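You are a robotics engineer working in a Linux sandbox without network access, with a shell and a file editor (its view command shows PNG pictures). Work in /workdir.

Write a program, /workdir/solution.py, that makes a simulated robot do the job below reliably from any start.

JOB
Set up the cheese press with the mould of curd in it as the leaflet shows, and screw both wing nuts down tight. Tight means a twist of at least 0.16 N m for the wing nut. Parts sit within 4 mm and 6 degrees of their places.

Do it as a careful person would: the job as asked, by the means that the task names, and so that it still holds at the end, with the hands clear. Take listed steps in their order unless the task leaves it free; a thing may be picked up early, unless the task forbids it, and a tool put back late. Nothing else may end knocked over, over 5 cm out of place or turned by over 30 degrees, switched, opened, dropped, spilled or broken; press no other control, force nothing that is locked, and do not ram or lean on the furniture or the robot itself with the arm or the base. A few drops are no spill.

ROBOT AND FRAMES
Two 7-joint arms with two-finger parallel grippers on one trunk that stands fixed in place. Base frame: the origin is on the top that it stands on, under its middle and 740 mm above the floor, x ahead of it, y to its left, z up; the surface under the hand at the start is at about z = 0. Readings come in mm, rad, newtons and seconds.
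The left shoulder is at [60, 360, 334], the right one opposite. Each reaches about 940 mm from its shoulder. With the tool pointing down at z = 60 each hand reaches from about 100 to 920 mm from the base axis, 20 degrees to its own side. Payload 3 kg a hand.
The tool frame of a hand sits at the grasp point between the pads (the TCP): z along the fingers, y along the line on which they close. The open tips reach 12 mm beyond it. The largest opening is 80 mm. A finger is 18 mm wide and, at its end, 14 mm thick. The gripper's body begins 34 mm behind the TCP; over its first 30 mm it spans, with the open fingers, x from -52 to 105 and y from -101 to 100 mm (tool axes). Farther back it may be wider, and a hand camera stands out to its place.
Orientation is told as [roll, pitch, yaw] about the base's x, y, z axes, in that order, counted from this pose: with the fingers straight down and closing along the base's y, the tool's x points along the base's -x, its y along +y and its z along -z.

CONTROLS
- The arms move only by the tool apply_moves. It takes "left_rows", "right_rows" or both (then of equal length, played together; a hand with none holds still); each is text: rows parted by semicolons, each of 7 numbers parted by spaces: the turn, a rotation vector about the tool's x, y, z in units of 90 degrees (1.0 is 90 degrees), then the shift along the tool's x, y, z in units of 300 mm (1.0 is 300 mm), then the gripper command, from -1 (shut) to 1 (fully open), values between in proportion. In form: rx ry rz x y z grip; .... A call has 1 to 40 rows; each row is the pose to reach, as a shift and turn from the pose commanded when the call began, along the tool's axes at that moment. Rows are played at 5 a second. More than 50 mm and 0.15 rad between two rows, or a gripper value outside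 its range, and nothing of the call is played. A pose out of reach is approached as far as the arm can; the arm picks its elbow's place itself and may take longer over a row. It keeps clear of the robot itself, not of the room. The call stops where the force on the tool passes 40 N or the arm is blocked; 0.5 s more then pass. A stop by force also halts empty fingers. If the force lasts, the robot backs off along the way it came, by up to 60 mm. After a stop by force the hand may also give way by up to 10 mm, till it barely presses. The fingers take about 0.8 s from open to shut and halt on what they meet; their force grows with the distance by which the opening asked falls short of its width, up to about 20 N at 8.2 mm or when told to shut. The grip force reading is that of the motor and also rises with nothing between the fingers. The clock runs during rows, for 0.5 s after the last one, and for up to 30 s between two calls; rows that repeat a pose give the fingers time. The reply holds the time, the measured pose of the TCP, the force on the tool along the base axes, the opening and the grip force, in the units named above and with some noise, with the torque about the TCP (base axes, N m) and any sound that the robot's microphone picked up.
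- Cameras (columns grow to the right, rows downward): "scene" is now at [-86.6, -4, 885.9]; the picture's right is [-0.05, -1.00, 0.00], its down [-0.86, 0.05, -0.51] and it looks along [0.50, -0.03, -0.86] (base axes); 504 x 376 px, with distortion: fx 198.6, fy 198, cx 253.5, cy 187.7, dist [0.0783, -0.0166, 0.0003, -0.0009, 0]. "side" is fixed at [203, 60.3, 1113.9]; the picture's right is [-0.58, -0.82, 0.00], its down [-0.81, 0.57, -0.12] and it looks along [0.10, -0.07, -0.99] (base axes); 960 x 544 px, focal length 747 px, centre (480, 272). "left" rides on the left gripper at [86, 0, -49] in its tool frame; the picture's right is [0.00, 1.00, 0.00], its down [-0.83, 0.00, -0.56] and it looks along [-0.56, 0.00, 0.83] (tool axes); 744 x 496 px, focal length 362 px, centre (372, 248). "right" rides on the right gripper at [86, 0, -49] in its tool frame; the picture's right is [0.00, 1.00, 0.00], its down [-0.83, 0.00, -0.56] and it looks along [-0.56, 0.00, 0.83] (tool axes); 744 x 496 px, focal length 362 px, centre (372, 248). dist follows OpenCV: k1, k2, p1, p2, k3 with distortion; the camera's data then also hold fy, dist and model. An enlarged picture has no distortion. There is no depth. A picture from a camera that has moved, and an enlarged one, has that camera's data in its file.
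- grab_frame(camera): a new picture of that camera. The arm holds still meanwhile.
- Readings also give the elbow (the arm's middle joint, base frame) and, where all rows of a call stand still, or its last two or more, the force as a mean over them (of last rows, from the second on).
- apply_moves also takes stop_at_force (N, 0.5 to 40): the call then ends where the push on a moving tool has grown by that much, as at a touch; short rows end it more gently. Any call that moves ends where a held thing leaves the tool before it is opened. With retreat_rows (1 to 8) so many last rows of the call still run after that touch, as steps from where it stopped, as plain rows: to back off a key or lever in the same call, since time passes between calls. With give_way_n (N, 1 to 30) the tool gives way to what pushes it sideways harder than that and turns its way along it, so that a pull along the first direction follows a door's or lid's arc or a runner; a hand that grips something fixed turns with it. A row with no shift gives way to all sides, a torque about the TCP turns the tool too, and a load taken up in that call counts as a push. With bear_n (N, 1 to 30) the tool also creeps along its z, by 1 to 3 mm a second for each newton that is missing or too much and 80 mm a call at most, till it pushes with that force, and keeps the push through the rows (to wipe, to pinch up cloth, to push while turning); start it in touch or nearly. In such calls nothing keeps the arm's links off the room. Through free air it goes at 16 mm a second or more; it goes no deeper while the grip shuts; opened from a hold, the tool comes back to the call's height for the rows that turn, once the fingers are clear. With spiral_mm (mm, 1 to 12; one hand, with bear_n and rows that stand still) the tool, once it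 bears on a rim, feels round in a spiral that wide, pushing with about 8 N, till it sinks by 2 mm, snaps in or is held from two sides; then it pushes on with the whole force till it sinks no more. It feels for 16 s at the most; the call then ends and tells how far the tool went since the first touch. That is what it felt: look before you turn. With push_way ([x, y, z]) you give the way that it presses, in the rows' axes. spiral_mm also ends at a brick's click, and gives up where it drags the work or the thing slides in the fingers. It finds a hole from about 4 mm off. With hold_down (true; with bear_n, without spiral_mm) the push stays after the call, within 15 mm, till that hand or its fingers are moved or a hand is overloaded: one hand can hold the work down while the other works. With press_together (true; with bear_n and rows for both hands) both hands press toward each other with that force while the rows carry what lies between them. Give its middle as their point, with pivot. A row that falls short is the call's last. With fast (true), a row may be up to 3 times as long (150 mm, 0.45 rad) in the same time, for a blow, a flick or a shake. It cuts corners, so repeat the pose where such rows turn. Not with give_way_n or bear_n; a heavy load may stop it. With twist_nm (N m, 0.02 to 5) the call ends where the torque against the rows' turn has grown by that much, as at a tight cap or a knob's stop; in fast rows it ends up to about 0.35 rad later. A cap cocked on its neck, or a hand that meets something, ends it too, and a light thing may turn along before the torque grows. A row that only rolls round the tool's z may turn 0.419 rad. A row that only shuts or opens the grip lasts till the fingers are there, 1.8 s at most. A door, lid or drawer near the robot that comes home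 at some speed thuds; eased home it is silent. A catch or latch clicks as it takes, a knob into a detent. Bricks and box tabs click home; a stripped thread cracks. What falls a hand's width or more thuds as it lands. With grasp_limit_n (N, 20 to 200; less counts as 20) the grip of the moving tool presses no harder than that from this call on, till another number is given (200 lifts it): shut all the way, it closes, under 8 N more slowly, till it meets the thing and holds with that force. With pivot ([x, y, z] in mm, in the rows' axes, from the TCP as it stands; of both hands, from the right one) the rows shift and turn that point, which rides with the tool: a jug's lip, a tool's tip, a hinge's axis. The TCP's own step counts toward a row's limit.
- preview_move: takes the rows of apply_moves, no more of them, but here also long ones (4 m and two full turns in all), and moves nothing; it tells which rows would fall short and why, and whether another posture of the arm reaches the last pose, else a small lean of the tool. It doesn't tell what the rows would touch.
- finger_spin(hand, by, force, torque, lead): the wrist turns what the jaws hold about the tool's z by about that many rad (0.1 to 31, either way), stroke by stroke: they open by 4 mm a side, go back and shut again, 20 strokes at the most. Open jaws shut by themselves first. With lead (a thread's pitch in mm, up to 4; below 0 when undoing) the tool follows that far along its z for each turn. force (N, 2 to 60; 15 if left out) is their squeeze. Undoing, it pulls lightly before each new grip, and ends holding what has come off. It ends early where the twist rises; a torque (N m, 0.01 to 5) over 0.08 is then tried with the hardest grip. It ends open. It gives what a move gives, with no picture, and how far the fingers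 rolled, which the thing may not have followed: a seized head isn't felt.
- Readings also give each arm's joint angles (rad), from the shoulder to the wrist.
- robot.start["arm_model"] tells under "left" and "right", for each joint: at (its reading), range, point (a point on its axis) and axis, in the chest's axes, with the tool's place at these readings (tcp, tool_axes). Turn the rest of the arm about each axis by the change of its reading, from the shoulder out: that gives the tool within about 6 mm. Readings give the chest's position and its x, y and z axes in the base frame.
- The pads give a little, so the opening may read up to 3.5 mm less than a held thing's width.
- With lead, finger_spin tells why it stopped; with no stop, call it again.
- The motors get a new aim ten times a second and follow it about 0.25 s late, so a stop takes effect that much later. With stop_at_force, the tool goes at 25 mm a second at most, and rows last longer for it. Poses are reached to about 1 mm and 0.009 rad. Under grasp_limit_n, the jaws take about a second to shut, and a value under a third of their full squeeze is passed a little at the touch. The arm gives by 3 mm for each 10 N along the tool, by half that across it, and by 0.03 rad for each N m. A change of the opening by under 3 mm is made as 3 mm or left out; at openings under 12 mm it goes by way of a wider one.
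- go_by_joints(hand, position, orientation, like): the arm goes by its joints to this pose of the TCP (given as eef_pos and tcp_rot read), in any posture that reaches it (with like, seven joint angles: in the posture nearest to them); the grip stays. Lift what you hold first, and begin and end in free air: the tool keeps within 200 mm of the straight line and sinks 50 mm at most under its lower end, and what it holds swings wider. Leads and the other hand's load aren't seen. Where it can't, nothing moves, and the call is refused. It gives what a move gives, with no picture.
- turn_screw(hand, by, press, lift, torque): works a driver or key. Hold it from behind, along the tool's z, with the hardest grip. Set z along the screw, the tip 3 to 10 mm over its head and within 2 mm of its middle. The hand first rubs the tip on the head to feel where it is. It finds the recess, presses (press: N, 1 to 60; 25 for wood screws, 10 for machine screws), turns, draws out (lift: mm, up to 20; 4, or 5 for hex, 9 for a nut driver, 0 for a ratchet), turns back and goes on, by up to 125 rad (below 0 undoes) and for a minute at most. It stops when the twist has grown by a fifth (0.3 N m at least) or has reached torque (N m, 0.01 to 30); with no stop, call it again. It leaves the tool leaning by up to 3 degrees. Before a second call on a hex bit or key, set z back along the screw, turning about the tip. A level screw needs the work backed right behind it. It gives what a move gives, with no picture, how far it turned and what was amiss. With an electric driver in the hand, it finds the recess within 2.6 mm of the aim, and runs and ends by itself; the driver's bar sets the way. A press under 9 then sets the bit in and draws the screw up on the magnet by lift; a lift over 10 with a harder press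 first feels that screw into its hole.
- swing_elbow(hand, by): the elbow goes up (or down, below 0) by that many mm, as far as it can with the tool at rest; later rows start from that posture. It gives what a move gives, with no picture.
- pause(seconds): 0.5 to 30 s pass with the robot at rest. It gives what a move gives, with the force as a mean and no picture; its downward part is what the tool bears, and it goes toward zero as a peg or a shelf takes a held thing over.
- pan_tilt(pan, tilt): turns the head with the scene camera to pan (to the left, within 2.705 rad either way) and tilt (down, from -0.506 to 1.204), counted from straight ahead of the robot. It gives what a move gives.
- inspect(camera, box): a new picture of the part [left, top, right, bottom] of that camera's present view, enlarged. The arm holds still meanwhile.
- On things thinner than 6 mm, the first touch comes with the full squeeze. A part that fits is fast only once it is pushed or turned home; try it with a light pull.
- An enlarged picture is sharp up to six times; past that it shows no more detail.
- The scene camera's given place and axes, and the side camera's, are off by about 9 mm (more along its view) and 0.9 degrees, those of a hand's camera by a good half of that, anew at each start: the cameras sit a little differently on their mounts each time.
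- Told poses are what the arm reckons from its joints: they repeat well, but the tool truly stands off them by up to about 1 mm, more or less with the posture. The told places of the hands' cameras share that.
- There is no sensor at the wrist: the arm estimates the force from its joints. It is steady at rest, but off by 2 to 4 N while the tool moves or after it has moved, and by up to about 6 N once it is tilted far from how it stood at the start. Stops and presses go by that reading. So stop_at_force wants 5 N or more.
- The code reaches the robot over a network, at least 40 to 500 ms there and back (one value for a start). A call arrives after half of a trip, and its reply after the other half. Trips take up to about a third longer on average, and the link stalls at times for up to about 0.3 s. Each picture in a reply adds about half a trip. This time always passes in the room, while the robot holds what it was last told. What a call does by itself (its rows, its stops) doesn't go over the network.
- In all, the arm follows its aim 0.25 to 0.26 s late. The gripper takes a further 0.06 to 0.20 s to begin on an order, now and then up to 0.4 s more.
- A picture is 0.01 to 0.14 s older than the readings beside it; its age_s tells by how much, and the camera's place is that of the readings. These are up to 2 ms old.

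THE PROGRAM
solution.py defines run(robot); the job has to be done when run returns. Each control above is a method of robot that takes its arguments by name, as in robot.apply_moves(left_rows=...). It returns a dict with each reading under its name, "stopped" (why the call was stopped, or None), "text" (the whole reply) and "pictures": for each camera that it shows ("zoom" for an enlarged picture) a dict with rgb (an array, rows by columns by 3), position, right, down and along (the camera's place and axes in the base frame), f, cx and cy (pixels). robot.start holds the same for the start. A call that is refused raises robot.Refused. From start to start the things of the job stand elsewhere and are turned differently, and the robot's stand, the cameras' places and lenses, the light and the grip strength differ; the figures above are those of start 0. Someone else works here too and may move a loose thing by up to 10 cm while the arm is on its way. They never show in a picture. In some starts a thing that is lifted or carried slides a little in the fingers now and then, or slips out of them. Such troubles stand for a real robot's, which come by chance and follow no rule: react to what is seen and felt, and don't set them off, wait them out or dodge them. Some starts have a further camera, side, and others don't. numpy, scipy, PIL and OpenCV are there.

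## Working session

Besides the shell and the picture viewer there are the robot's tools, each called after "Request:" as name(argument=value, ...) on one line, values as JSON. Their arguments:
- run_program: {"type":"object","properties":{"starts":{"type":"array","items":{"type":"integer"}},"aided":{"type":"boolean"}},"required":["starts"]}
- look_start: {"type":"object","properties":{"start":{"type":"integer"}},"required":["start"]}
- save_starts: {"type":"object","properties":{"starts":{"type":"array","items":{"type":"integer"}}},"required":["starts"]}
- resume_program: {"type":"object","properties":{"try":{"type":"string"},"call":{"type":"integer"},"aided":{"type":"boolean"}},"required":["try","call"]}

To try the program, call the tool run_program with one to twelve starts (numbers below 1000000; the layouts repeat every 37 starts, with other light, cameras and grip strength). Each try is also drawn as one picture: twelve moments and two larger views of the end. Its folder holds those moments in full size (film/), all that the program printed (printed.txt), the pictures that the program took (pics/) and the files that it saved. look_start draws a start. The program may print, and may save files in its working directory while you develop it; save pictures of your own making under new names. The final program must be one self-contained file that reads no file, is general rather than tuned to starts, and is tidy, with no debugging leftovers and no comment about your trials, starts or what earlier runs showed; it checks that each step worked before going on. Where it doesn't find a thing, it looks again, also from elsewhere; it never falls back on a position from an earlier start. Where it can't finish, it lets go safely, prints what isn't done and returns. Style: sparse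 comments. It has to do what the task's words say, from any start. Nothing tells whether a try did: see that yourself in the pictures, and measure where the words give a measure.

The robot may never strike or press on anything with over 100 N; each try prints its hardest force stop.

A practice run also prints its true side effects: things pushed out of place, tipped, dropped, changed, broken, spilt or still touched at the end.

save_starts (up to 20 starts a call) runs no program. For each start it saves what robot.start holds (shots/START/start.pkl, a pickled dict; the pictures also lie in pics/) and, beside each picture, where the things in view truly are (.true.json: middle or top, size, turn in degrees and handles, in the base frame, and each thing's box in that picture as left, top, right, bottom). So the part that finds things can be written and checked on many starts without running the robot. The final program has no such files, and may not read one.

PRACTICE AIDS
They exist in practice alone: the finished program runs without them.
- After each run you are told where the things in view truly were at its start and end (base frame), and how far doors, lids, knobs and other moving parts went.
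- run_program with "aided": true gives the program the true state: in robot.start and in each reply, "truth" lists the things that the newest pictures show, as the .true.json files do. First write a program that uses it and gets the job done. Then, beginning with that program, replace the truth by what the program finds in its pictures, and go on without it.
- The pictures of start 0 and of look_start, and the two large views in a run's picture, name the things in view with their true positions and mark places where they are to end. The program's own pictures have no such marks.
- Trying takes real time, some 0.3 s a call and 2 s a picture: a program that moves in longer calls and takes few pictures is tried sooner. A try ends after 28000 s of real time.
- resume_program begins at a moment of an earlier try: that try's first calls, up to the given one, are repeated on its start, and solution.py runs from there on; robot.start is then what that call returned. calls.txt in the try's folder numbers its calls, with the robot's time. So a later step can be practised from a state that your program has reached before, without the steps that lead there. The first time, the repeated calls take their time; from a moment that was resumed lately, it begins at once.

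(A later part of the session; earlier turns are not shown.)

```bash
cd /workdir && cat src/h_job.py
```

```text
# ----------------------------------------------------------------- the job

class Moved(Setback):
    """A thing lies elsewhere than was planned for."""


def swing(a, b):
    """The least rotation that takes one direction to another."""
    axis = np.cross(a, b)
    return turn(unit(axis) * np.arctan2(norm(axis), a @ b))


def nearest_alike(part, T, near, spins=False):
    """Of the poses at which the part looks as it does at T, the one nearest to another pose."""
    if not (part.round or spins):
        return min(T @ part.alike, key=lambda option: gap(option, near)[1])
    if part.flip is not None and T[:3, 2] @ near[:3, 2] < 0:
        T = T @ part.flip
    return pose(T[:3, 3], swing(near[:3, 2], T[:3, 2]) @ near[:3, :3])


def refit(thing, views, others, shift=2.5, tilt=0.06):
    """Fits a part afresh; one that lies all but flat is taken to lie flat."""
    part = thing.model
    turns = [spin(EZ, k * PI / 2) for k in range(4 if part is SPRING else 1)]
    found = max((fit(part, thing.T @ S, views, shift, tilt, others) for S in turns), key=lambda f: f.support)
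    up = np.round(found.T[2, :3] * (1, 1, 1))
    if part.round and not up[2]:
        up = unit(found.T[2, :3] * (1, 1, 0))
    if up.any() and unit(up) @ found.T[2, :3] > np.cos(0.015 + 0.8 / part.reach):
        T = nudge(part, found.T, np.r_[0, 0, 0, rotvec(swing(found.T[:3, :3] @ unit(up), EZ))])
        flat = fit(part, T, views, 0.8, (1e-4, 1e-4, 0.02), others)
        if flat.support > 0.9 * found.support:
            return flat
    return found


class Descent:
    """The line down which a held part goes to its seat."""

    def __init__(self, arm, target, top):
        self.arm, self.target, self.top, self.aside = arm, target, top, np.zeros(3)

    def tool_at(self, height):
        held = self.arm.held
        T = moved(self.target, EZ * height + self.aside)
        return nearest_alike(held.model, T, self.top @ held.T, held.model is NUT) @ held.back

    @property
    def height(self):
        held = self.arm.held
        return apply(self.arm.T, held.middle)[2] - apply(self.target, held.model.middle)[2]

    def lower(self, height, speed, force):
        T = self.tool_at(height)
        self.arm.way_out = [moved(T, EZ * (self.top - T)[2, 3])]
        return self.arm.feel(T, speed=speed, force=force)


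class Crank:
    """Fingers that stand on either side of a nut on its rod and push its wings round with their edges.

    Nothing is clamped, so the rod isn't pulled about. Angles count about the tool's z from the start pose.
    """
    GAP, CLEAR, TOUCH, SLACK = 27, 64, 0.74, 0.4

    def __init__(self, arm, start, wings):
        self.arm, self.start, self.angle = arm, start, 0.0
        self.wings = np.arctan2(-wings @ start[:3, 0], wings @ start[:3, 1]) - 0.25

    def turn_to(self, angle, step, **options):
        angles = np.linspace(self.angle, angle, int(abs(angle - self.angle) / step) + 2)
        stop = self.arm.play([self.start @ spin(EZ, a) for a in angles], **options)
        self.angle = angle + wrap(rotvec((inv(self.start) @ self.arm.aim)[:3, :3])[2] - angle)
        if stop and "torque grew" not in stop:
            raise Setback(f"the {self.arm.side} arm stopped: {stop}")

    @property
    def twist(self):
        return self.arm.reading("wrist_torque")[2]

    def stroke(self, free):
        """Pushes the wings on, briskly through a free angle, until they resist or the wrist's sweep ends.

        Tells how far they went and what twist they bore. The twist is the drop in the reading as the
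        fingers let go, for the reading itself wanders while the arm moves.
        """
        arm = self.arm
        self.turn_to((self.wings - self.TOUCH - self.SLACK) % PI, 0.39)
        arm.grip(self.GAP)
        first = self.angle + self.SLACK
        self.turn_to(min(first + max(free, 0), SWEEP), 0.2, **({"twist_nm": 0.5} if free > 0 else {}))
        while self.angle < SWEEP - 0.01:
            self.turn_to(self.angle + 0.08, 0.1)
            log("   step", self.angle, self.twist, arm.opening, arm.reading("grip_force")) if self.twist > 0.1 or arm.reading("grip_force") > 1.5 else 0  #dev
            if self.twist > 0.2 or arm.reading("grip_force") > 2:
                break
        self.wings = max(self.angle, first) + self.TOUCH
        loaded = self.twist
        arm.grip(self.CLEAR)
        return max(self.angle - first, 0), loaded - self.twist


class Job:
    def __init__(self, robot):
        self.room = Room(robot)
        self.planner = Planner(self.room)
        self.way, self.failures, self.trouble, self.searches = Way(), 0, None, []
        self.wound, self.rounds = {ROD_AT: FREE_RUN, -ROD_AT: FREE_RUN}, 0

    def set_out(self, way, opening=None):
        """Brings a hand to where a way begins."""
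        self.way = way
        self.room.park(way.arm.other)
        if opening:
            way.arm.grip(opening)
        self.room.travel(way.arm, way.q)

    # Taking a part

    def locate(self, arm, thing, views):
        """Looks at a loose part from where the hand is, and tells where it now lies."""
        room, part = self.room, thing.model
        others = room.things(thing)
        view = arm.look(thing.corners(), 10)
        seen = refit(thing, [view], others)
        dev_snap("locate", view, seen, trust(seen, [view]))  #dev
        if trust(seen, [view]) < 0.33 or norm(seen.middle - thing.middle) > 4:
            views[:] = [arm.look()]
            bounds = thing.middle[:2] + np.array([[-150], [150]])
            options = [seen] + [refit(found, views, others) for found in room.find(part, views, 1, bounds, thing)]
            seen = max(options, key=lambda option: trust(option, views))
            dev_snap("search", views[0], seen, trust(seen, views))  #dev
            if trust(seen, views) < 0.2:
                room.loose.remove(thing)
                raise Moved(f"the {part.name} is no longer where it was")
        if norm(seen.middle - thing.middle) > 4 + 4 * (not views):
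            views.clear()
        views.append(view)
        if len(views) > 1:
            seen = refit(seen, views, others, 1.5, 0.04)
        room.loose[room.loose.index(thing)] = seen
        if part.apart(seen.T, thing.T) > 10 + part.reach / 10:
            raise Moved(f"the {part.name} has moved")
        return seen

    def asides(self, arm):
        """Up to two poses beside the present one to which the hand is free to go."""
        room, top = self.room, arm.aim
        across, ahead = top[:3, 1], np.cross(top[:3, 1], EZ)
        poses = [moved(top, by) for by in (42 * across, -42 * across, 30 * EZ - 30 * ahead, 30 * EZ + 30 * ahead)]
        return [T for T in poses if hand_clearance(room.fixtures(), np.array(in_steps(top, [T], 12, 1)), arm.jaws).min() > 5
                and arm.can_follow([T, top], room.obstacles(arm))][:2]

    def approach(self, thing, way):
        """Brings the open fingers round a part, looking at it on the way. Tells where it and the grasp are."""
        room, arm, grasp, part = self.room, way.arm, way.grasp, thing.model
        self.set_out(way, grasp.wide)
        views, top, G = [], way.leg[0], way.leg[-1]
        thing = self.locate(arm, thing, views)
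        for T in self.asides(arm):
            arm.way_out = [top]
            arm.move(T)
            thing = self.locate(arm, thing, views)
        arm.move(top)
        for low in (False, True):
            G = nearest_alike(part, thing.T, G @ inv(grasp.entry)) @ grasp.entry
            stops = [near_pose(G), G]
            if (hand_clearance(room.fixtures(), np.array(in_steps(arm.aim, stops, 10, 1)), grasp.wide).min() < -0.9
                    or not arm.can_follow(stops, room.obstacles(arm, thing))):
                raise Moved(f"the way to the {part.name} isn't free")
            arm.way_out = [near_pose(G), top]
            if arm.feel(*stops[:1 + low]) and gap(arm.T, stops[low])[0] > 2.5:
                raise Setback(f"the fingers met something on their way to the {part.name}")
            if not low:
                thing = self.locate(arm, thing, views)
        return thing, G

    def pick(self, thing, way):
        arm, grasp, part = way.arm, way.grasp, thing.model
        thing, G = self.approach(thing, way)
        log("pick", part.name, arm.side, thing.middle, "tilt", np.degrees(np.arccos(min(thing.T[2, 2], 1))), "pitch", np.degrees(np.arcsin(grasp.T[2, 0])))  #dev
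        slip = inv(arm.T) @ G
        arm.grip(80 if grasp.inside else 0)
        arm.move(arm.aim)
        log("opening", arm.opening, grasp.width)  #dev
        if abs(arm.opening - grasp.width) > 3.5:
            arm.grip(grasp.wide)
            raise Setback(f"the fingers missed the {part.name}")
        centred = pose(slip[:3, 3] * (1, 0, 1), turn(rotvec(slip[:3, :3]) * EY))
        arm.held, arm.grasp = Thing(part, centred @ inv(grasp.T) @ grasp.entry @ inv(G) @ thing.T), grasp
        self.room.loose.remove(thing)
        self.failures, self.searches = 0, [self.search_seat, self.search_table]
        arm.move(near_pose(G), speed=30)
        arm.move(way.leg[0], speed=50)
        arm.way_out = []
        self.check_hold(arm)

    def check_hold(self, arm):
        """Measures how the part sits in the fingers."""
        part, T = arm.held.model, arm.held.T
        if abs(arm.opening - arm.grasp.width) > 4:
            raise Setback(f"the {part.name} isn't held as it should be")
        view = arm.look(apply(arm.T, arm.held.corners()), 8).from_hand()
        best = fit(part, T, [view], (0.6, 1, 0.3), 0.01)
        first = best  #dev
        for shift, tilt in (((3, 1, 3), (0.02, 0.08, 0.02)), ((8, 1, 8), (0.02, 0.25, 0.02))):
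            slid = fit(part, fit(part, T, [view], shift, tilt, starts=60).T, [view], (0.6, 0.6, 0.3), 0.01)
            if slid.support > 1.2 * best.support + 0.03:
                best = slid
        dev_snap("hold", view, best, first.support, offset(part, T, best.T))  #dev
        if trust(best, [view]) < 0.15:
            raise Setback(f"the {part.name} isn't held as it should be")
        arm.held = best

    def let_go(self, arm):
        thing = arm.held.carried(arm.T)
        arm.held = None
        arm.grip(arm.grasp.ajar)
        arm.move(arm.aim)
        return thing

    def put_down(self, arm, stopovers=None):
        """Sets the held part down on free ground, at one of the given resting poses if it can."""
        room, part, planner = self.room, arm.held.model, self.planner
        way = planner.put_down(arm, arm.present_grasp(), stopovers or [])
        if not way.arm:
            anywhere = planner.stopovers(part, part.rests, arm.T[:3, 3])
            way = planner.put_down(arm, arm.present_grasp(), anywhere)
            way = way if way.arm else planner.put_down(arm, arm.grasp, anywhere)
        if not way.arm:
            raise Setback(f"there is no room to put the {part.name} down")
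        self.set_out(way)
        G = way.leg[-1]
        arm.way_out = [near_pose(G), way.leg[0]]
        if not (arm.feel(near_pose(G), moved(G, EZ * 5)) or arm.feel(moved(G, -EZ * 0.5), speed=6, force=5)):
            log("no touch")  #dev
        thing = self.let_go(arm)
        R = thing.T[:3, :3]
        R = swing(R[:, 2], EZ) @ R if R[2, 2] > 0.8 else R
        room.loose.append(Thing(part, set_down(part, R, thing.middle[None], room.mat)[0]))
        self.searches = []
        log("put down", part.name, room.loose[-1].middle, thing.T[2, :3])  #dev
        arm.back_out()

    # Putting it into the press

    def track_press(self, arm):
        """Measures where the press stands, and searches for it if it has been moved."""
        room, before, views = self.room, self.room.frame, [arm.look()]
        press = Model([Thing(FRAME)] + room.stacked)

        def fit_from(T, shift, yaw):
            return fit(press, T, views, (shift, shift, 0.05), (1e-4, 1e-4, yaw), room.loose, finest=0.3)

        found = fit_from(before.T, 3, 0.015)
        dev_snap("press", views[0], found, offset(press, before.T, found.T))  #dev
        if found.support < 0.33:
            steps = itertools.product(range(-100, 101, 25), range(-100, 101, 25), (-0.25, 0, 0.25))
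            guesses = [moved(before.T, (x, y, 0)) @ spin(EZ, yaw) for x, y, yaw in steps]
            best = max((fit_from(T, 10, 0.1) for T in guesses), key=lambda option: option.support * option.count ** 0.3)
            if best.support > 1.3 * found.support:
                found = fit_from(best.T, 3, 0.015)
            dev_snap("press search", views[0], found, offset(press, before.T, found.T))  #dev
        if found.support < 0.24:
            raise Setback("the press isn't to be seen")
        room.set_frame(found.T)
        if FRAME.apart(before.T, found.T) > 10:
            raise Moved("the press has moved")

    def sight(self, arm, way, things):
        """Looks at each of some things in the press from both sides. Tells the pictures and the pose over the seat."""
        *stops, top = way.leg[::3][:2 * len(things) + 1]
        views = []
        for k, T in enumerate(stops):
            arm.move(T)
            views.append(arm.look(things[k // 2].carried(self.room.frame.T).corners(), 6))
        return views, top

    def line_up(self, arm, seat, way):
        """Measures the seat and the hold, and brings the part just over its entry."""
        room = self.room
        views, top = self.sight(arm, way, seat.marks)
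        self.check_hold(arm)
        guide = seat.guide.carried(room.frame.T)
        others = room.press()[1:] if seat.rods else room.press()[:-1]
        found = fit(guide.model, guide.T, views, 1.5, (1e-4, 1e-4, 0.004), others, finest=0.1, points=3)
        dev_snap("guide", views[-1], found, offset(guide.model, guide.T, found.T), others=others)  #dev
        if found.support < 0.2:
            raise Setback(f"the seat of the {seat.part.name} isn't to be seen")
        descent = Descent(arm, found.T @ seat.guide.back @ seat.T, top)
        arm.move(descent.tool_at(ROD_TOP + 28 - seat.z), speed=60)
        if descent.lower(seat.entry + 12, 25, 8):
            raise Setback(f"the {seat.part.name} met something on its way down")
        self.check_hold(arm)
        return descent

    def enter(self, arm, seat, descent):
        """Gets the part past its entry, feeling round for it where it is blocked."""
        goal = max(seat.entry - (14 if len(seat.rods) > 1 else 8), 2)
        rings = [heading(np.arange(6 * k) * PI / 3 / k + k) * k for k in (1, 2)]
        for count, aside in enumerate(np.vstack([np.zeros(3), *rings]) * seat.part.play):
            descent.aside = aside
            arm.move(descent.tool_at(seat.entry + 5), descent.tool_at(seat.entry + 3), speed=30)
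            touched, hold = descent.lower(goal, 6, 5), arm.held
            log("entry", count, aside, descent.height - seat.entry, touched)  #dev
            if seat.rods or touched and count % 3 == 0:
                self.check_hold(arm)
            if descent.height < goal + 3.5 and gap(hold.T, arm.held.T)[1] < 0.035 + 1 / seat.part.reach:
                return
            arm.move(moved(arm.aim, EZ * (seat.entry + 4 - descent.height + np.ptp(arm.held.carried(arm.T).corners()[:, 2]) - seat.part.height)), speed=20)
        raise Setback(f"the {seat.part.name} doesn't go in")

    def sink(self, arm, seat, descent, way):
        """Lowers a part that has entered until it rests on its seat; a washer may slide the last bit."""
        part = seat.part
        drop = (self.room.frame.back @ way.bottom @ inv(way.grasp.T))[2, 3] - seat.z
        for force in (7, 10, 14):
            if descent.height < drop + 6 or not descent.lower(drop + 4, 25, force):
                break
        if drop < 1:
            descent.lower(-4, 6, 5)
        log("height", part.name, descent.height, "entry", seat.entry, "drop", drop)  #dev
        if descent.height > (seat.entry - 8 if part is WASHER else 8 if seat.rods or part is FOLLOWER else 4):
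            raise Setback(f"the {part.name} doesn't go down to its seat")

    def start_thread(self, arm, seat, descent):
        """Sets the nut on its rod and turns it, until a light pull shows that the thread holds it."""
        for aside in np.vstack([np.zeros(3), heading(np.arange(4) * PI / 2)]):
            descent.aside = aside
            arm.move(descent.tool_at(seat.entry + 4), speed=30)
            descent.lower(seat.entry - 4, 6, 5)
            start, axis = arm.aim, pose(apply(arm.aim, arm.held.T[:3, 3] * (1, 0, 1)))
            steps = [axis @ spin(EZ, -angle) @ inv(axis) @ start for angle in np.linspace(0, SWEEP, 32)]
            if not arm.can_follow(steps[::4], self.room.obstacles(arm)):
                raise Setback("the wrist can't turn the nut as it is held")
            arm.way_out = [moved(steps[-1], EZ * 30)]
            arm.play(steps, bear_n=4)
            height, pressed = arm.T[2, 3], arm.aim
            arm.feel(moved(pressed, EZ * 4), speed=5, force=9)
            log("thread", aside, descent.height - seat.entry, "sank", start[2, 3] - height, "rise", arm.T[2, 3] - height, arm.reading("wrist_force"))  #dev
            if arm.T[2, 3] < height + 1.8:
                arm.move(pressed)
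                self.wound[seat.x] = SWEEP
                return
            arm.move(*[moved(T, EZ * 8) for T in steps[::-4] + [start]])
            self.check_hold(arm)
        raise Setback("the nut doesn't take the thread")

    def install(self, arm, seat):
        room, part = self.room, seat.part
        way = self.planner.place(arm, arm.present_grasp(), seat)
        if not way.arm:
            self.failures += 1
            raise Moved(f"the {part.name} can't be put in as it is held")
        self.set_out(way)
        self.track_press(arm)
        descent = self.line_up(arm, seat, way)
        dev_hook(self, arm, seat, locals())  #dev
        if part is NUT:
            self.start_thread(arm, seat, descent)
        else:
            self.enter(arm, seat, descent)
            self.sink(arm, seat, descent, way)
        left = self.let_go(arm)
        arm.back_out()
        target = left.T if part is NUT else descent.target
        views = [arm.look(apply(target, part.corners), 12)]
        arm.move(arm.aim @ spin(EZ, -1) if part is NUT else way.leg[0])
        self.confirm(seat, target, views + [arm.look(apply(target, part.corners), 12)])

    def find_at(self, seat, target, views):
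        """The part as the pictures show it at or near its seat."""
        part, others = seat.part, self.room.press()[:seat.index + 1]
        if part is NUT:
            fits = [fit(NUT, target @ spin(EZ, k * PI / 8), views, (1.5, 1.5, 4), (0.01, 0.01, 0.2), others) for k in range(8)]
            return max(fits, key=lambda option: trust(option, views))
        seen = refit(Thing(part, target), views, others, 2, 0.03)
        crooked = refit(Thing(part, target), views, others, 6, 0.15) if not seat.rods else seen
        return crooked if trust(crooked, views) > 1.3 * trust(seen, views) + 0.05 else seen

    def confirm(self, seat, target, views):
        """Counts the part as stacked if the pictures show it at its seat."""
        room, part = self.room, seat.part
        seen = self.find_at(seat, target, views)
        dev_snap("seated", views[-1], seen, trust(seen, views), offset(part, target, seen.T), others=room.press())  #dev
        if trust(seen, views) < 0.15:
            raise Setback(f"the {part.name} isn't at its seat")
        self.searches, off = [], abs(offset(part, target, seen.T))
        if not seat.rods and (norm(off[:2]) > 3.5 or off[2] > 4.5 or abs(seen.T[2, 2]) < np.cos(0.08)):
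            room.loose.append(seen)
            raise Moved(f"the {part.name} sits crooked")
        T = seat.T if seat.rods and part is not NUT else room.frame.back @ seen.T
        room.stacked.append(Thing(part, pose((*T[:2, 3], T[2, 3] if part in (FOLLOWER, NUT) else seat.z), level(T))))

    def tighten(self, index):
        """Runs a nut down its rod until it bears well over the twist that is asked for."""
        room, seat = self.room, Seat(index, self.room.stacked)
        way = self.planner.visit(seat)
        arm = way.arm
        self.set_out(way, Crank.CLEAR)
        self.track_press(arm)
        views, top = self.sight(arm, way, [room.stacked[index]])
        nut = self.find_at(seat, room.frame.T @ room.stacked[index].T, views)
        dev_snap("nut", views[-1], nut, trust(nut, views), apply(room.frame.back, nut.T[:3, 3]))  #dev
        if trust(nut, views) < 0.15:
            room.stacked, self.rounds, self.searches = room.stacked[:index], 0, [self.search_seat, self.search_table]
            raise Setback("a wing nut isn't to be seen on its rod")
        start = pose((*nut.T[:2, 3], room.frame.T[2, 3] + seat.z + 21), top[:3, :3])
        arm.move(moved(start, EZ * 45))
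        arm.way_out = [arm.aim]
        if arm.feel(start) and gap(arm.T, start)[0] > 3:
            raise Setback("the fingers met something on their way to the nut")
        crank, twists = Crank(arm, start, nut.T[:3, 0]), [0]
        try:
            while max(twists) < 0.27 and sum(twist > 0.2 for twist in twists) < 3:
                if self.wound[seat.x] > FREE_RUN + 40 or sum(twist > 0.1 for twist in twists) > 6:
                    raise Failed("a wing nut turns on without getting tight")
                angle, twist = crank.stroke(FREE_RUN - self.wound[seat.x] if max(twists) < 0.1 else 0)
                self.wound[seat.x] += angle
                twists.append(twist)
                log("stroke", angle, "wound", self.wound[seat.x], "twist", twist)  #dev
        finally:
            arm.way_out = [moved(arm.aim, EZ * 45)]
            wings = (room.frame.back @ start @ spin(EZ, crank.wings))[:3, 1]
            height = max(ROD_TOP - self.wound[seat.x] * PITCH / (2 * PI), seat.z)
            room.stacked[index] = Thing(NUT, pose((seat.x, 0, height), axes(EZ, np.cross(EZ, wings))))
            arm.grip(Crank.CLEAR)
        self.wound[seat.x] = max(self.wound[seat.x], FREE_RUN)
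        self.rounds += 1
        arm.back_out()

    # Keeping track

    def search_seat(self, seat):
        way, part = self.planner.visit(seat), seat.part
        self.set_out(way, way.grasp.ajar)
        self.track_press(way.arm)
        views, _ = self.sight(way.arm, way, [Thing(part, seat.T)] * len(seat.marks))
        self.confirm(seat, self.room.frame.T @ moved(seat.T, EZ * 5 * (part is NUT)), views)

    def search_table(self, seat):
        room = self.room
        room.list_parts(room.survey(), [part for part, _, _ in STEPS[seat.index:]])
        log("listed", [(t.model.name, t.middle.round().tolist()) for t in room.loose])  #dev
        if all(thing.model is not seat.part for thing in room.loose):
            raise Setback(f"the {seat.part.name} isn't to be found")
        self.searches = []

    def advance(self):
        """One go at the next thing to do, from whatever state the last go has left."""
        room = self.room
        if len(room.stacked) == len(STEPS):
            return self.tighten(TIGHTENING[self.rounds])
        seat = Seat(len(room.stacked), room.stacked)
        arm = next((arm for arm in room.arms if arm.held), None)
        if arm and self.failures > 1:
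            return self.put_down(arm)
        if arm:
            self.check_hold(arm)
            return self.install(arm, seat)
        things = [thing for thing in room.loose if thing.model is seat.part]
        if self.searches or not things:
            self.searches = self.searches or [self.search_table, self.search_seat]
            return self.searches.pop(0)(seat)
        thing, way, stopovers = self.planner.next_move(things, seat)
        self.pick(thing, way)
        if stopovers is None:
            return self.install(way.arm, seat)
        self.failures = 1
        self.put_down(way.arm, stopovers)

    def free_hands(self):
        for arm in self.room.arms:
            if arm.held and not 2 < arm.opening < 78:
                arm.held = None
            try:
                arm.back_out()
            except Stuck:
                if arm.held:
                    self.let_go(arm)
                arm.back_out()

    def persist(self, action, done, tries):
        """Repeats an action until it has had its effect, steering clear of ways that have failed."""
        self.planner.tried.clear()
        for _ in range(tries):
            if done():
                return
            self.way = Way()
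            try:
                self.free_hands()
                action()
            except Setback as trouble:
                log("SETBACK", trouble)  #dev
                self.trouble = trouble
                self.failures += 1
                if not self.way.arm:
                    self.planner.tried.clear()
                elif not isinstance(trouble, Moved):
                    self.planner.tried.append((self.way.arm, self.way.bottom))
        if not done():
            raise Failed(self.trouble)

    @property
    def progress(self):
        return len(self.room.stacked) + self.rounds

    def run(self):
        room = self.room
        self.persist(room.take_in, lambda: room.loose or room.stacked, 4)
        while self.progress < len(STEPS) + len(TIGHTENING):
            dev_state(self)  #dev
            self.persist(self.advance, lambda reached=self.progress: self.progress > reached, 16)

    def wind_up(self, arm):
        """Leaves a hand empty and clear."""
        room = self.room
        with suppress(Failed):
            self.persist(lambda: self.put_down(arm), lambda: not arm.held, 3)
        if arm.held:
            with suppress(Setback):
                arm.way_out = [arm.aim]
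                arm.feel(moved(arm.aim, -EZ * arm.aim[2, 3]))
            self.let_go(arm)
        with suppress(Failed):
            self.persist(lambda: room.park(arm), lambda: room.is_parked(arm), 3)

    def left_to_do(self):
        return ([f"put in the {part.name}" for part, _, _ in STEPS[len(self.room.stacked):]]
                + ["tighten a wing nut"] * (2 - self.rounds))


def run(robot):
    job = Job(robot)  #final
    job = dev_job(robot)  #dev
    try:
        job.run()
    except Failed as failure:
        print(f"Stopped: {failure}.")
    for arm in sorted(job.room.arms, key=lambda arm: not arm.held):
        job.wind_up(arm)
    print("Not done: " + ", ".join(job.left_to_do()) + "." if job.left_to_do() else "The press is set up and tight.")
```

```bash
cd /workdir && cat src/c_parts.py src/f_room.py; cat dev.py devtail.py
```

```text
# ------------------------------------------------------------------- parts

UPRIGHT, ON_SIDE = np.eye(3), turn(EX * PI / 2)


class Grasp:
    """A tool pose on a part, the opening at which the pads meet it, and the opening to come and go with.

    Where room is short the hand comes shifted or rolled, and the closing fingers draw the part into place.
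    """

    def __init__(self, T, width, ajar, cost, final, shift=0, roll=0):
        self.T, self.width, self.ajar, self.cost, self.final = T, width, ajar, cost, final
        self.inside = ajar < width
        self.entry, self.wide = T @ pose((0, shift, 0), turn(EX * roll)), min(ajar + 2 * abs(shift), 80)


def askew(holds, shift, roll=0):
    return [Grasp(g.T, g.width, g.ajar, g.cost + 1.5, g.final, side * shift, side * roll)
            for g in holds for side in (1, -1)]


def grasps(at, width, ajar, pitches=(0,), backs=(0,), cost=0.0, frame=np.eye(4), final=True):
    """Grasps that close along y with the pads' middle at a point, pitched (degrees) and drawn back (mm).

    A final grasp is one with which the part may be put into the press.
    """
    return [Grasp(frame @ pose(at, turn(EY * np.radians(pitch)) @ DOWN) @ pose((0, 0, -3 - back)), width, ajar,
                  cost + min(max(pitch / 50, -pitch / 35), 1.2) + back / 15, final and -52 < pitch < 72)
            for pitch in pitches for back in backs]


def end_grasps(length, ajar, backs):
    """Grasps that close along the axis of a part that lies on its side."""
    frame = pose((0, 0, length / 2)) @ spin(EX, PI / 2)
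    return grasps((0, 0, 0), length, ajar, (0, 7.5), backs, 1, frame, False)


class Part(Model):
    """A kind of loose part: its shape and colour, how it may lie, and how it may be held."""

    def __init__(self, name, colour, solids, holds=(), turns=24, flips=False, rests=(UPRIGHT,), raised=0, tilt=0.1,
                 stays_level=False, play=1.6):
        super().__init__(solids)
        self.name, self.colour, self.rests, self.raised, self.tilt = name, colour, rests, raised, tilt
        self.holds, self.stays_level = sorted(holds, key=lambda grasp: grasp.cost), stays_level
        self.round, self.play = turns > 2, play
        self.turns = np.array([spin(EZ, 2 * PI * k / turns) for k in range(turns)])
        self.flip = pose((0, 0, self.height), turn(EX * PI)) if flips else None
        self.alike = np.vstack([self.turns, self.flip @ self.turns]) if flips else self.turns
        half = (self.high - self.low) / 2
        count = 1 if half[0] < 3 * half[1] else 7
        centres = self.middle + np.outer(np.linspace(-1, 1, count), EX) * (half[0] - half[0] / count)
        self.cover = np.column_stack([centres, np.full(count, cdist(self.corners, centres).min(1).max())])
        points = np.random.default_rng(0).uniform(self.low, self.high, (2000, 3))
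        self.body = points[self.distance(points) < 0][:90]
        self.level = self.body[:, 2].mean() + raised

    def apart(self, A, B):
        """How far any point of the part has to go from one pose to another that looks the same."""
        if self.round:
            ends = np.outer((self.middle[2] - self.reach, self.middle[2] + self.reach), EZ)
        else:
            ends = self.corners
        return norm(spread(A @ self.alike, ends) - apply(B, ends)).max(1).min()


SWEEP, FREE_RUN, PITCH = 4.3, 24, 1.5
ROD_AT, ROD_TOP, ROD_RADIUS, BASE_TOP, MAT_TOP = 95, 245, 5, 30.5, 12
LEANS = (0, 15, -15, 30, -25, 42, 51, 58)
STEEP = (-40, -50, -60, 66, 78, 90)


def bar(half_width, z0, z1, bore):
    return [box(-113, 113, -half_width, half_width, z0, z1, [(x, 0, bore) for x in (-ROD_AT, ROD_AT)])]


MAT = Part("mat", "mat", [box(-154.5, 154.5, -419.6, 419.6, 1.4, 10.6)], turns=2, tilt=1e-4)
FRAME = Part("frame", "red wood", [box(-120, 120, -75, 75, 1, 28.7), Cylinder(71.5, 28.7, 35.3, 67)]
             + [Cylinder(4.9, 28.7, ROD_TOP - 0.8, at=(x, 0)) for x in (-ROD_AT, ROD_AT)], turns=2, tilt=0.02)
THREAD = Model([Cylinder(4, -0.01, 0), Cylinder(5, -29.6, -2.3)])
DISH = Part("whey dish", "blue", [Cylinder(65.9, 0.8, 23.2, 62.1), Cylinder(62.2, 0.8, 5.7)],
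            [g for y in (-64, 64) for g in grasps((0, y, 18.5), 4, 20, LEANS, (0, 4))], stays_level=True)
DRAIN = Part("drain plate", "white", [Cylinder(60.5, 0.5, 7.7), Cylinder(54.5, 7.7, 21.5, 50.9)],
             grasps((0, 0, 19), 73.6, 58) + grasps((0, 0, 20), 73.6, 58, LEANS[1:6], (3,), 0.5), stays_level=True)
MOULD = Part("mould", "curd or white", [Cylinder(50.1, 0.4, 84.6, 46.7), Cylinder(46.8, 0.4, 63)],
             grasps((0, 0, 77), 65.8, 48) + grasps((0, 0, 78), 65.8, 48, LEANS[1:6], (1,), 0.5), stays_level=True)
FOLLOWER = Part("follower", "green", [Cylinder(46, 0.6, 9.7), Cylinder(24.4, 9.7, 27.4, 20.8)],
                grasps((0, 0, 21), 48.4, 61, LEANS + (62,), (0, 4, 8)))
PUSHER = Part("pusher", "pale wood", [Cylinder(20, 0.9, 54.1)],
              grasps((0, 0, 42), 39.8, 56, LEANS + STEEP, (0, 7)) + end_grasps(55, 70, (0,)),
              flips=True, rests=(UPRIGHT, ON_SIDE))
def bar_holds(z, width, backs):
    """Grasps toward one end of a bar, so that the camera sees the hole there; and some in its middle."""
    spots = [(-14, 28, 0), (-10, 40, 0.2), (-19, 16, 0.4), (-26, 4, 0.8), (-30, -10, 1), (-34, 28, 0.6), (-42, 14, 1.2),
             (-48, 0, 1.8), (-52, 28, 1.8)]
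    holds = [g for x, pitch, cost in spots for g in grasps((x, 0, z), width, width + 14, (pitch,), backs, cost)]
    holds += grasps((0, 0, z), width, width + 14, LEANS[:4], backs, final=False)
    return holds + askew(holds, 13)


def nut_holds():
    """By the wings' tips, by one wing, or by the two faces of the hub."""
    tips = grasps((0, 0, 17), 49.5, 64, range(-170, 181, 10), (2, 6, 9), frame=spin(EZ, PI / 2), final=False)
    wing = [g for x in (-17, 17) for g in grasps((x, 0, 19), 4.3, 20, LEANS, (4,), 0.7, final=False)]
    faces = [g for side in (PI / 2, -PI / 2) for g in grasps(
        (0, 0, 0), 12, 26, range(-40, 41, 10), (3, 8, 13.5), 1, pose((0, 0, 6)) @ spin(EX, side), False)]
    return (grasps((0, 0, 17), 49.5, 64, frame=spin(EZ, PI / 2)) + tips + wing + faces
            + askew(tips[2::3], 7, 0.17) + askew(faces, 12))


WOODEN_BAR = Part("wooden bar", "pale wood", bar(20, 0.3, 17.7, 5.7), bar_holds(13, 40, (0,)),
                  turns=2, flips=True, raised=7, tilt=0.05)
METAL_BAR = Part("metal bar", "steel", bar(14.1, 0.4, 7.6, 5.9), bar_holds(4, 28, (2, 8)),
                 turns=2, flips=True, raised=7, tilt=0.05)
WASHER = Part("washer", "black", [Cylinder(11.9, 0.5, 6.5, 5.5)], grasps((0, 0, 3.5), 24, 38, LEANS, (3, 7.5)),
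              flips=True, raised=6, tilt=0.05, play=1.0)
SPRING = Part("spring", "red", [Coil(8, 1.5, 32, 6)],
              grasps((0, 0, 25), 19, 34, LEANS + STEEP, (0, 6)) + end_grasps(32, 46, (2, 5, 8)),
              flips=True, rests=(UPRIGHT, ON_SIDE))
WING = [(9, 2.7), (13.5, 2.7), (24.8, 11.8), (24.8, 21.6), (18.6, 23.8), (9, 12)]
NUT = Part("wing nut", "brass", [Cylinder(9.5, 0.5, 11.5, 5.3)]
           + [Prism(WING, -2.15, 2.15, frame=spin(EZ, angle) @ spin(EX, PI / 2)) for angle in (0, PI)],
           nut_holds(),
           turns=2, rests=(UPRIGHT, turn(EX * PI), turn(EX * 2.4), *[turn(EY * a) @ ON_SIDE for a in (0, 0.37, -0.37)]))

# The leaflet's order: each part, its place along the frame, and how far above its foot the next one sits.
STEPS = [(DISH, 0, 5.5), (DRAIN, 0, 8), (MOULD, 0, 55), (FOLLOWER, 0, 10), (PUSHER, 0, 55), (WOODEN_BAR, 0, 18),
         (WASHER, ROD_AT, 7), (WASHER, -ROD_AT, 7), (SPRING, ROD_AT, 32), (SPRING, -ROD_AT, 32), (METAL_BAR, 0, 8),
         (WASHER, ROD_AT, 7), (WASHER, -ROD_AT, 7), (NUT, ROD_AT, 0), (NUT, -ROD_AT, 0)]
TIGHTENING = (14, 13, 14)


# ---------------------------------------------------------------- the room

def block(*bounds, at=np.eye(4)):
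    return Thing(Model([box(*bounds)]), at)


def robot_stand(arms):
    """The arms' feet, as wide as the robot keeps clear of them, and the camera mast between them."""
    stand = [Thing(Model([Cylinder(62, 0, 170), Cylinder(60, 0, 800, at=(-10, 0))]))]
    foot = Model([Cylinder(101, 0, 85), Cylinder(91, 0, 185), box(-155, 20, -95, 95, 0, 120)])
    return stand + [Thing(foot, pose(arm.chain.shoulder * (1, 1, 0))) for arm in arms]


def leaflet(views, mat):
    """The leaflet's board, which leans back behind the mat."""
    slope = mat.T @ pose((MAT.high[0] + 3, 0, 0), turn(EY * 0.42))
    along = np.arange(-900, 900, 5.0)
    points = np.stack(np.meshgrid([15], along, np.arange(20, 90, 10), indexing="ij"), -1)[0]
    white = share("white or steel", apply(slope, points), views).mean(1)
    middle = along[np.argmax(ndimage.uniform_filter1d(white, 88))]
    return block(0, 120, middle - 245, middle + 245, -20, 345, at=slope)


def rests_under(parts):
    """The blocks under the bars and the rail under the washers."""
    raised = [thing for thing in parts if thing.model.raised and thing.low[2] > MAT_TOP + 5]
    found = [block(x - 8, x + 8, -25, 25, MAT_TOP, MAT_TOP + 10, at=pose(thing.middle * (1, 1, 0), level(thing.T)))
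             for thing in raised if thing.model is not WASHER for x in (-50, 50)]
    for a, b in itertools.combinations([thing.middle * (1, 1, 0) for thing in raised if thing.model is WASHER], 2):
        if norm(b - a) < 60:
            found.append(block(-7.5, 7.5, -22, norm(b - a) + 22, MAT_TOP, MAT_TOP + 8, at=pose(a, axes(EZ, b - a))))
    return found


def level(T):
    return turn(EZ * np.arctan2(T[1, 0], T[0, 0]))


# Where the left camera stands and looks (x, y) during a survey, and its roll; mirrored on the right.
SURVEY = [((250, 60, 450), (330, 60), -0.5), ((400, 170, 440), (340, 230), -1.2), ((320, 310, 450), (330, 310), 0),
          ((400, 470, 440), (330, 400), 1.2), ((260, 550, 450), (330, 520), 0.4)]
BY_SIZE = (MOULD, DISH, DRAIN, FOLLOWER, WOODEN_BAR, METAL_BAR, PUSHER, WASHER, SPRING, NUT)


class Room:
    """The robot, the furniture, the loose parts, and the press with what is stacked in it."""

    def __init__(self, robot):
        self.robot, self.readings = robot, robot.start
        self.arms = [Arm(self, side) for side in ("left", "right")]
        self.stand = robot_stand(self.arms)
        self.furniture = [block(130, 900, -900, 900, -50, 262), block(650, 900, -900, 900, 0, 900)]
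        self.mat = self.frame = None
        self.loose, self.stacked = [], []
        self.shifts = itertools.cycle([(0, 0, 0), (40, 50, 30), (-30, -40, 60)])

    def press(self):
        return [self.frame] + [thing.carried(self.frame.T) for thing in self.stacked] if self.frame else []

    def things(self, without=None):
        return [thing for thing in self.loose if thing is not without] + self.press()

    def fixtures(self, without=None):
        return self.stand + self.furniture + self.things(without)

    def obstacles(self, arm, without=None, parked=False):
        return self.fixtures(without) + [arm.other.body(self.park_posture(arm.other) if parked else None)]

    def park_posture(self, arm):
        return np.array([0.85 * np.sign(arm.chain.shoulder[1]), -0.55, 0, -2.15, 0, 1.6, 0])

    def is_parked(self, arm):
        return abs(arm.q - self.park_posture(arm)).max() < 0.3

    def park(self, arm):
        if not self.is_parked(arm):
            self.travel(arm, self.park_posture(arm))

    def travel(self, arm, goal):
        arm.travel(goal, self.obstacles(arm))

    def draw_back(self):
        for arm in self.arms:
            x, y, z = arm.T[:3, 3]
            arm.move(pose((min(x, 470), y, max(z, 390)), arm.T[:3, :3]), speed=120)

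    def view_from(self, arm, eye, at, roll):
        camera = pose(eye, axes(np.subtract(at, eye), turn(EZ * roll) @ EX))
        _, _, q = arm.best_leg(np.array([[camera @ inv(arm.camera.mount)]]), np.zeros(1), self.obstacles(arm))
        if q is None or arm.clearance(q[None], self.obstacles(arm), arm.riders())[0] < 15:
            return []
        with suppress(Setback):
            self.travel(arm, q)
        return [arm.look()]

    def survey(self):
        """Pictures of the whole table, each time from other places."""
        views, shift = [], next(self.shifts)
        for arm in self.arms:
            self.park(arm.other)
            arm.grip(80)
            side = np.sign(arm.chain.shoulder[1])
            for eye, (x, y), roll in SURVEY:
                views += self.view_from(arm, np.add(eye, shift) * (1, side, 1), (x, side * y, 0), side * roll)
        return views

    def take_in(self):
        """Calibrates the cameras on the mat and the larger parts, and maps the table."""
        self.draw_back()
        views, cameras = self.survey(), [arm.camera for arm in self.arms]
        marks = [Thing(MAT, pose(mat.middle * (1, 1, 0), level(mat.T @ spin(EZ, PI * (mat.T[0, 0] < 0)))))
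                 for mat in find(MAT, views, None, doubt=5)]
        if not marks:
            raise Setback("the mat wasn't found")
        for camera in cameras:
            camera.balance(views, marks[0])
        board = leaflet(views, marks[0])
        for part in (FRAME, DISH, DRAIN, FOLLOWER, WOODEN_BAR):
            marks += find(part, views, marks[0], others=marks[1:], avoid=self.stand + [board], doubt=4)
        for doubt in (8, 2):
            marks = calibrate(cameras, views, marks, doubt)
        self.mat = marks[0]
        self.find_frame(views)
        self.furniture = [block(-400, 1000, -1200, 1200, -50, 0), board,
                          block(-155, 155, -420, 420, -10, MAT_TOP, at=self.mat.T),
                          block(365, 900, -1200, 1200, 0, 1100, at=self.mat.T)]
        self.list_parts(views, [step[0] for step in STEPS])
        self.furniture += rests_under(self.loose)

    def find_frame(self, views):
        found = find(FRAME, views, self.mat, avoid=self.stand)
        if not found:
            raise Setback("the frame wasn't found")
        self.set_frame(found[0].T)

    def set_frame(self, T):
        if self.frame and T[:3, 0] @ self.frame.T[:3, 0] < 0:
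            T = T @ spin(EZ, PI)
        self.frame = Thing(FRAME, T)

    def find(self, part, views, count=1, bounds=TABLE_TOP, without=None):
        return find(part, views, self.mat, count, bounds, self.things(without), self.stand + self.furniture[1:2])

    def list_parts(self, views, wanted):
        self.loose = []
        for part in BY_SIZE:
            if part in wanted:
                self.loose += self.find(part, views, wanted.count(part))
import glob as _g
for _f in sorted(_g.glob('/workdir/src/[a-z]_*.py')): exec(compile(open(_f).read(),_f,'exec'))
exec(open('/workdir/devvis.py').read()); exec(open('/workdir/fake.py').read())
import time

def dev_call(*a): pass
def log(*a): pass
def dev_predict(*a): pass
DEV['stdout']=1


# ---- dev only
import pickle,base64,time as _time
np.set_printoptions(suppress=True,precision=2,linewidth=220)
DEV={'n':0,'t':0,'snap':0,'text':0}
RESUME=None
def _f(a): return f'{a:.2f}' if isinstance(a,(float,np.floating)) else (str(np.r_[a[:3],np.degrees(a[3:])]) if isinstance(a,np.ndarray) and a.shape==(6,) else str(a))
def log(*a):
    if DEV.get('stdout'): return print(f"[{DEV['t']:.0f}]",*map(_f,a),flush=True)
    with open('log.txt','a') as f: print(f"[{DEV['t']:.0f}]",*map(_f,a),file=f)
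def dev_predict(arm,steps):
    q=DEV['q0']=arm.q
    for T in steps: q=arm.chain.follow(q,T)[0]
    DEV['q']=q
def dev_call(arm,control,args,reply):
    DEV['t']=reply['time']
    if control=='apply_moves' and not reply.get('stopped') and abs(arm.q-DEV['q']).max()>.05: log('  drift',arm.side,DEV['q0'],'->',DEV['q'],'got',arm.q)
    if control=='go_by_joints' and abs(arm.q-arm.chain.from_reading(args['like'])).max()>.05: log('  posture',arm.side,arm.chain.from_reading(args['like']),'got',arm.q)
    if "short" in reply["text"] or "clear" in reply["text"]: log("  TEXT",[l[:200] for l in reply["text"].split("\n") if "short" in l or "clear" in l])
    if reply.get('stopped'):
        log('  stop',control,reply['stopped'].split('): ')[-1][:50],np.array(reply[arm.side+'_wrist_force']),*([] if 'force' in reply['stopped'] else [arm.q]))
    for l in reply['text'].split('\n'):
        if any(w in l.lower() for w in('sound','heard','thud','crack','click')): log('  SOUND',l[:120])
def dev_snap(name,view,thing,*a,others=()):
    DEV['snap']+=1; im=view.rgb.copy(); uv=edge_points(thing.model,thing.T,view,others,(0.35*thing.model.reach**.62+.3)/1.5)[0]
    for p in uv: cv2.circle(im,tuple((p*16).astype(int)),20,(255,0,255),-1,cv2.LINE_AA,4)
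    cv2.putText(im,f"{DEV['snap']} {name}",(5,24),0,.8,(255,255,0),2); cv2.imwrite(f"s{DEV['snap']:03d}.jpg",im[...,::-1])
    log(f"  s{DEV['snap']}",name,f'{thing.support:.2f}/{thing.count}',*a)
PARTS={p.name:p for p in BY_SIZE}
def dev_state(job):
    r=job.room; pk=lambda L:[(t.model.name,t.T) for t in L]
    st=dict(start={k:v for k,v in r.robot.start.items() if k not in('pictures','truth')},pics={a.side:{**r.robot.start['pictures'][a.side],'rgb':None} for a in r.arms},
        arms=[(a.camera.told,a.camera.mount,a.camera.tint,a.aim,a.jaws) for a in r.arms],mat=r.mat.T,frame=r.frame.T,loose=pk(r.loose),stacked=pk(r.stacked),
        furniture=[(np.c_[t.model.low,t.model.high].ravel(),t.T) for t in r.furniture],time=DEV['t'],wound=job.wound,rounds=job.rounds)
    pickle.dump(st,open(f'state{job.progress}.pkl','wb')); log('=== STEP',job.progress,STEPS[min(len(r.stacked),14)][0].name)
def dev_job(robot):
    if RESUME is None: return Job(robot)
    st=pickle.loads(base64.b64decode(RESUME))
    class R:
        start={**st['start'],**robot.start,'pictures':{k:{**v,'rgb':np.zeros((496,744,3),np.uint8)} for k,v in st['pics'].items()}}
        def __getattr__(s,k): return getattr(robot,k)
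    job=Job(R()); r=job.room
    for a,v in zip(r.arms,st['arms']): a.camera.told,a.camera.mount,a.camera.tint,a.aim,a.jaws=v
    r.mat,r.frame=Thing(MAT,st['mat']),Thing(FRAME,st['frame']); r.loose,r.stacked=([Thing(PARTS[n],T) for n,T in st[k]] for k in('loose','stacked'))
    r.furniture=[block(*b,at=T) for b,T in st['furniture']]; DEV['t']=st['time']; job.wound=st.get('wound',job.wound); job.rounds=st.get('rounds',0); return job
def dev_hook(*a): pass
```

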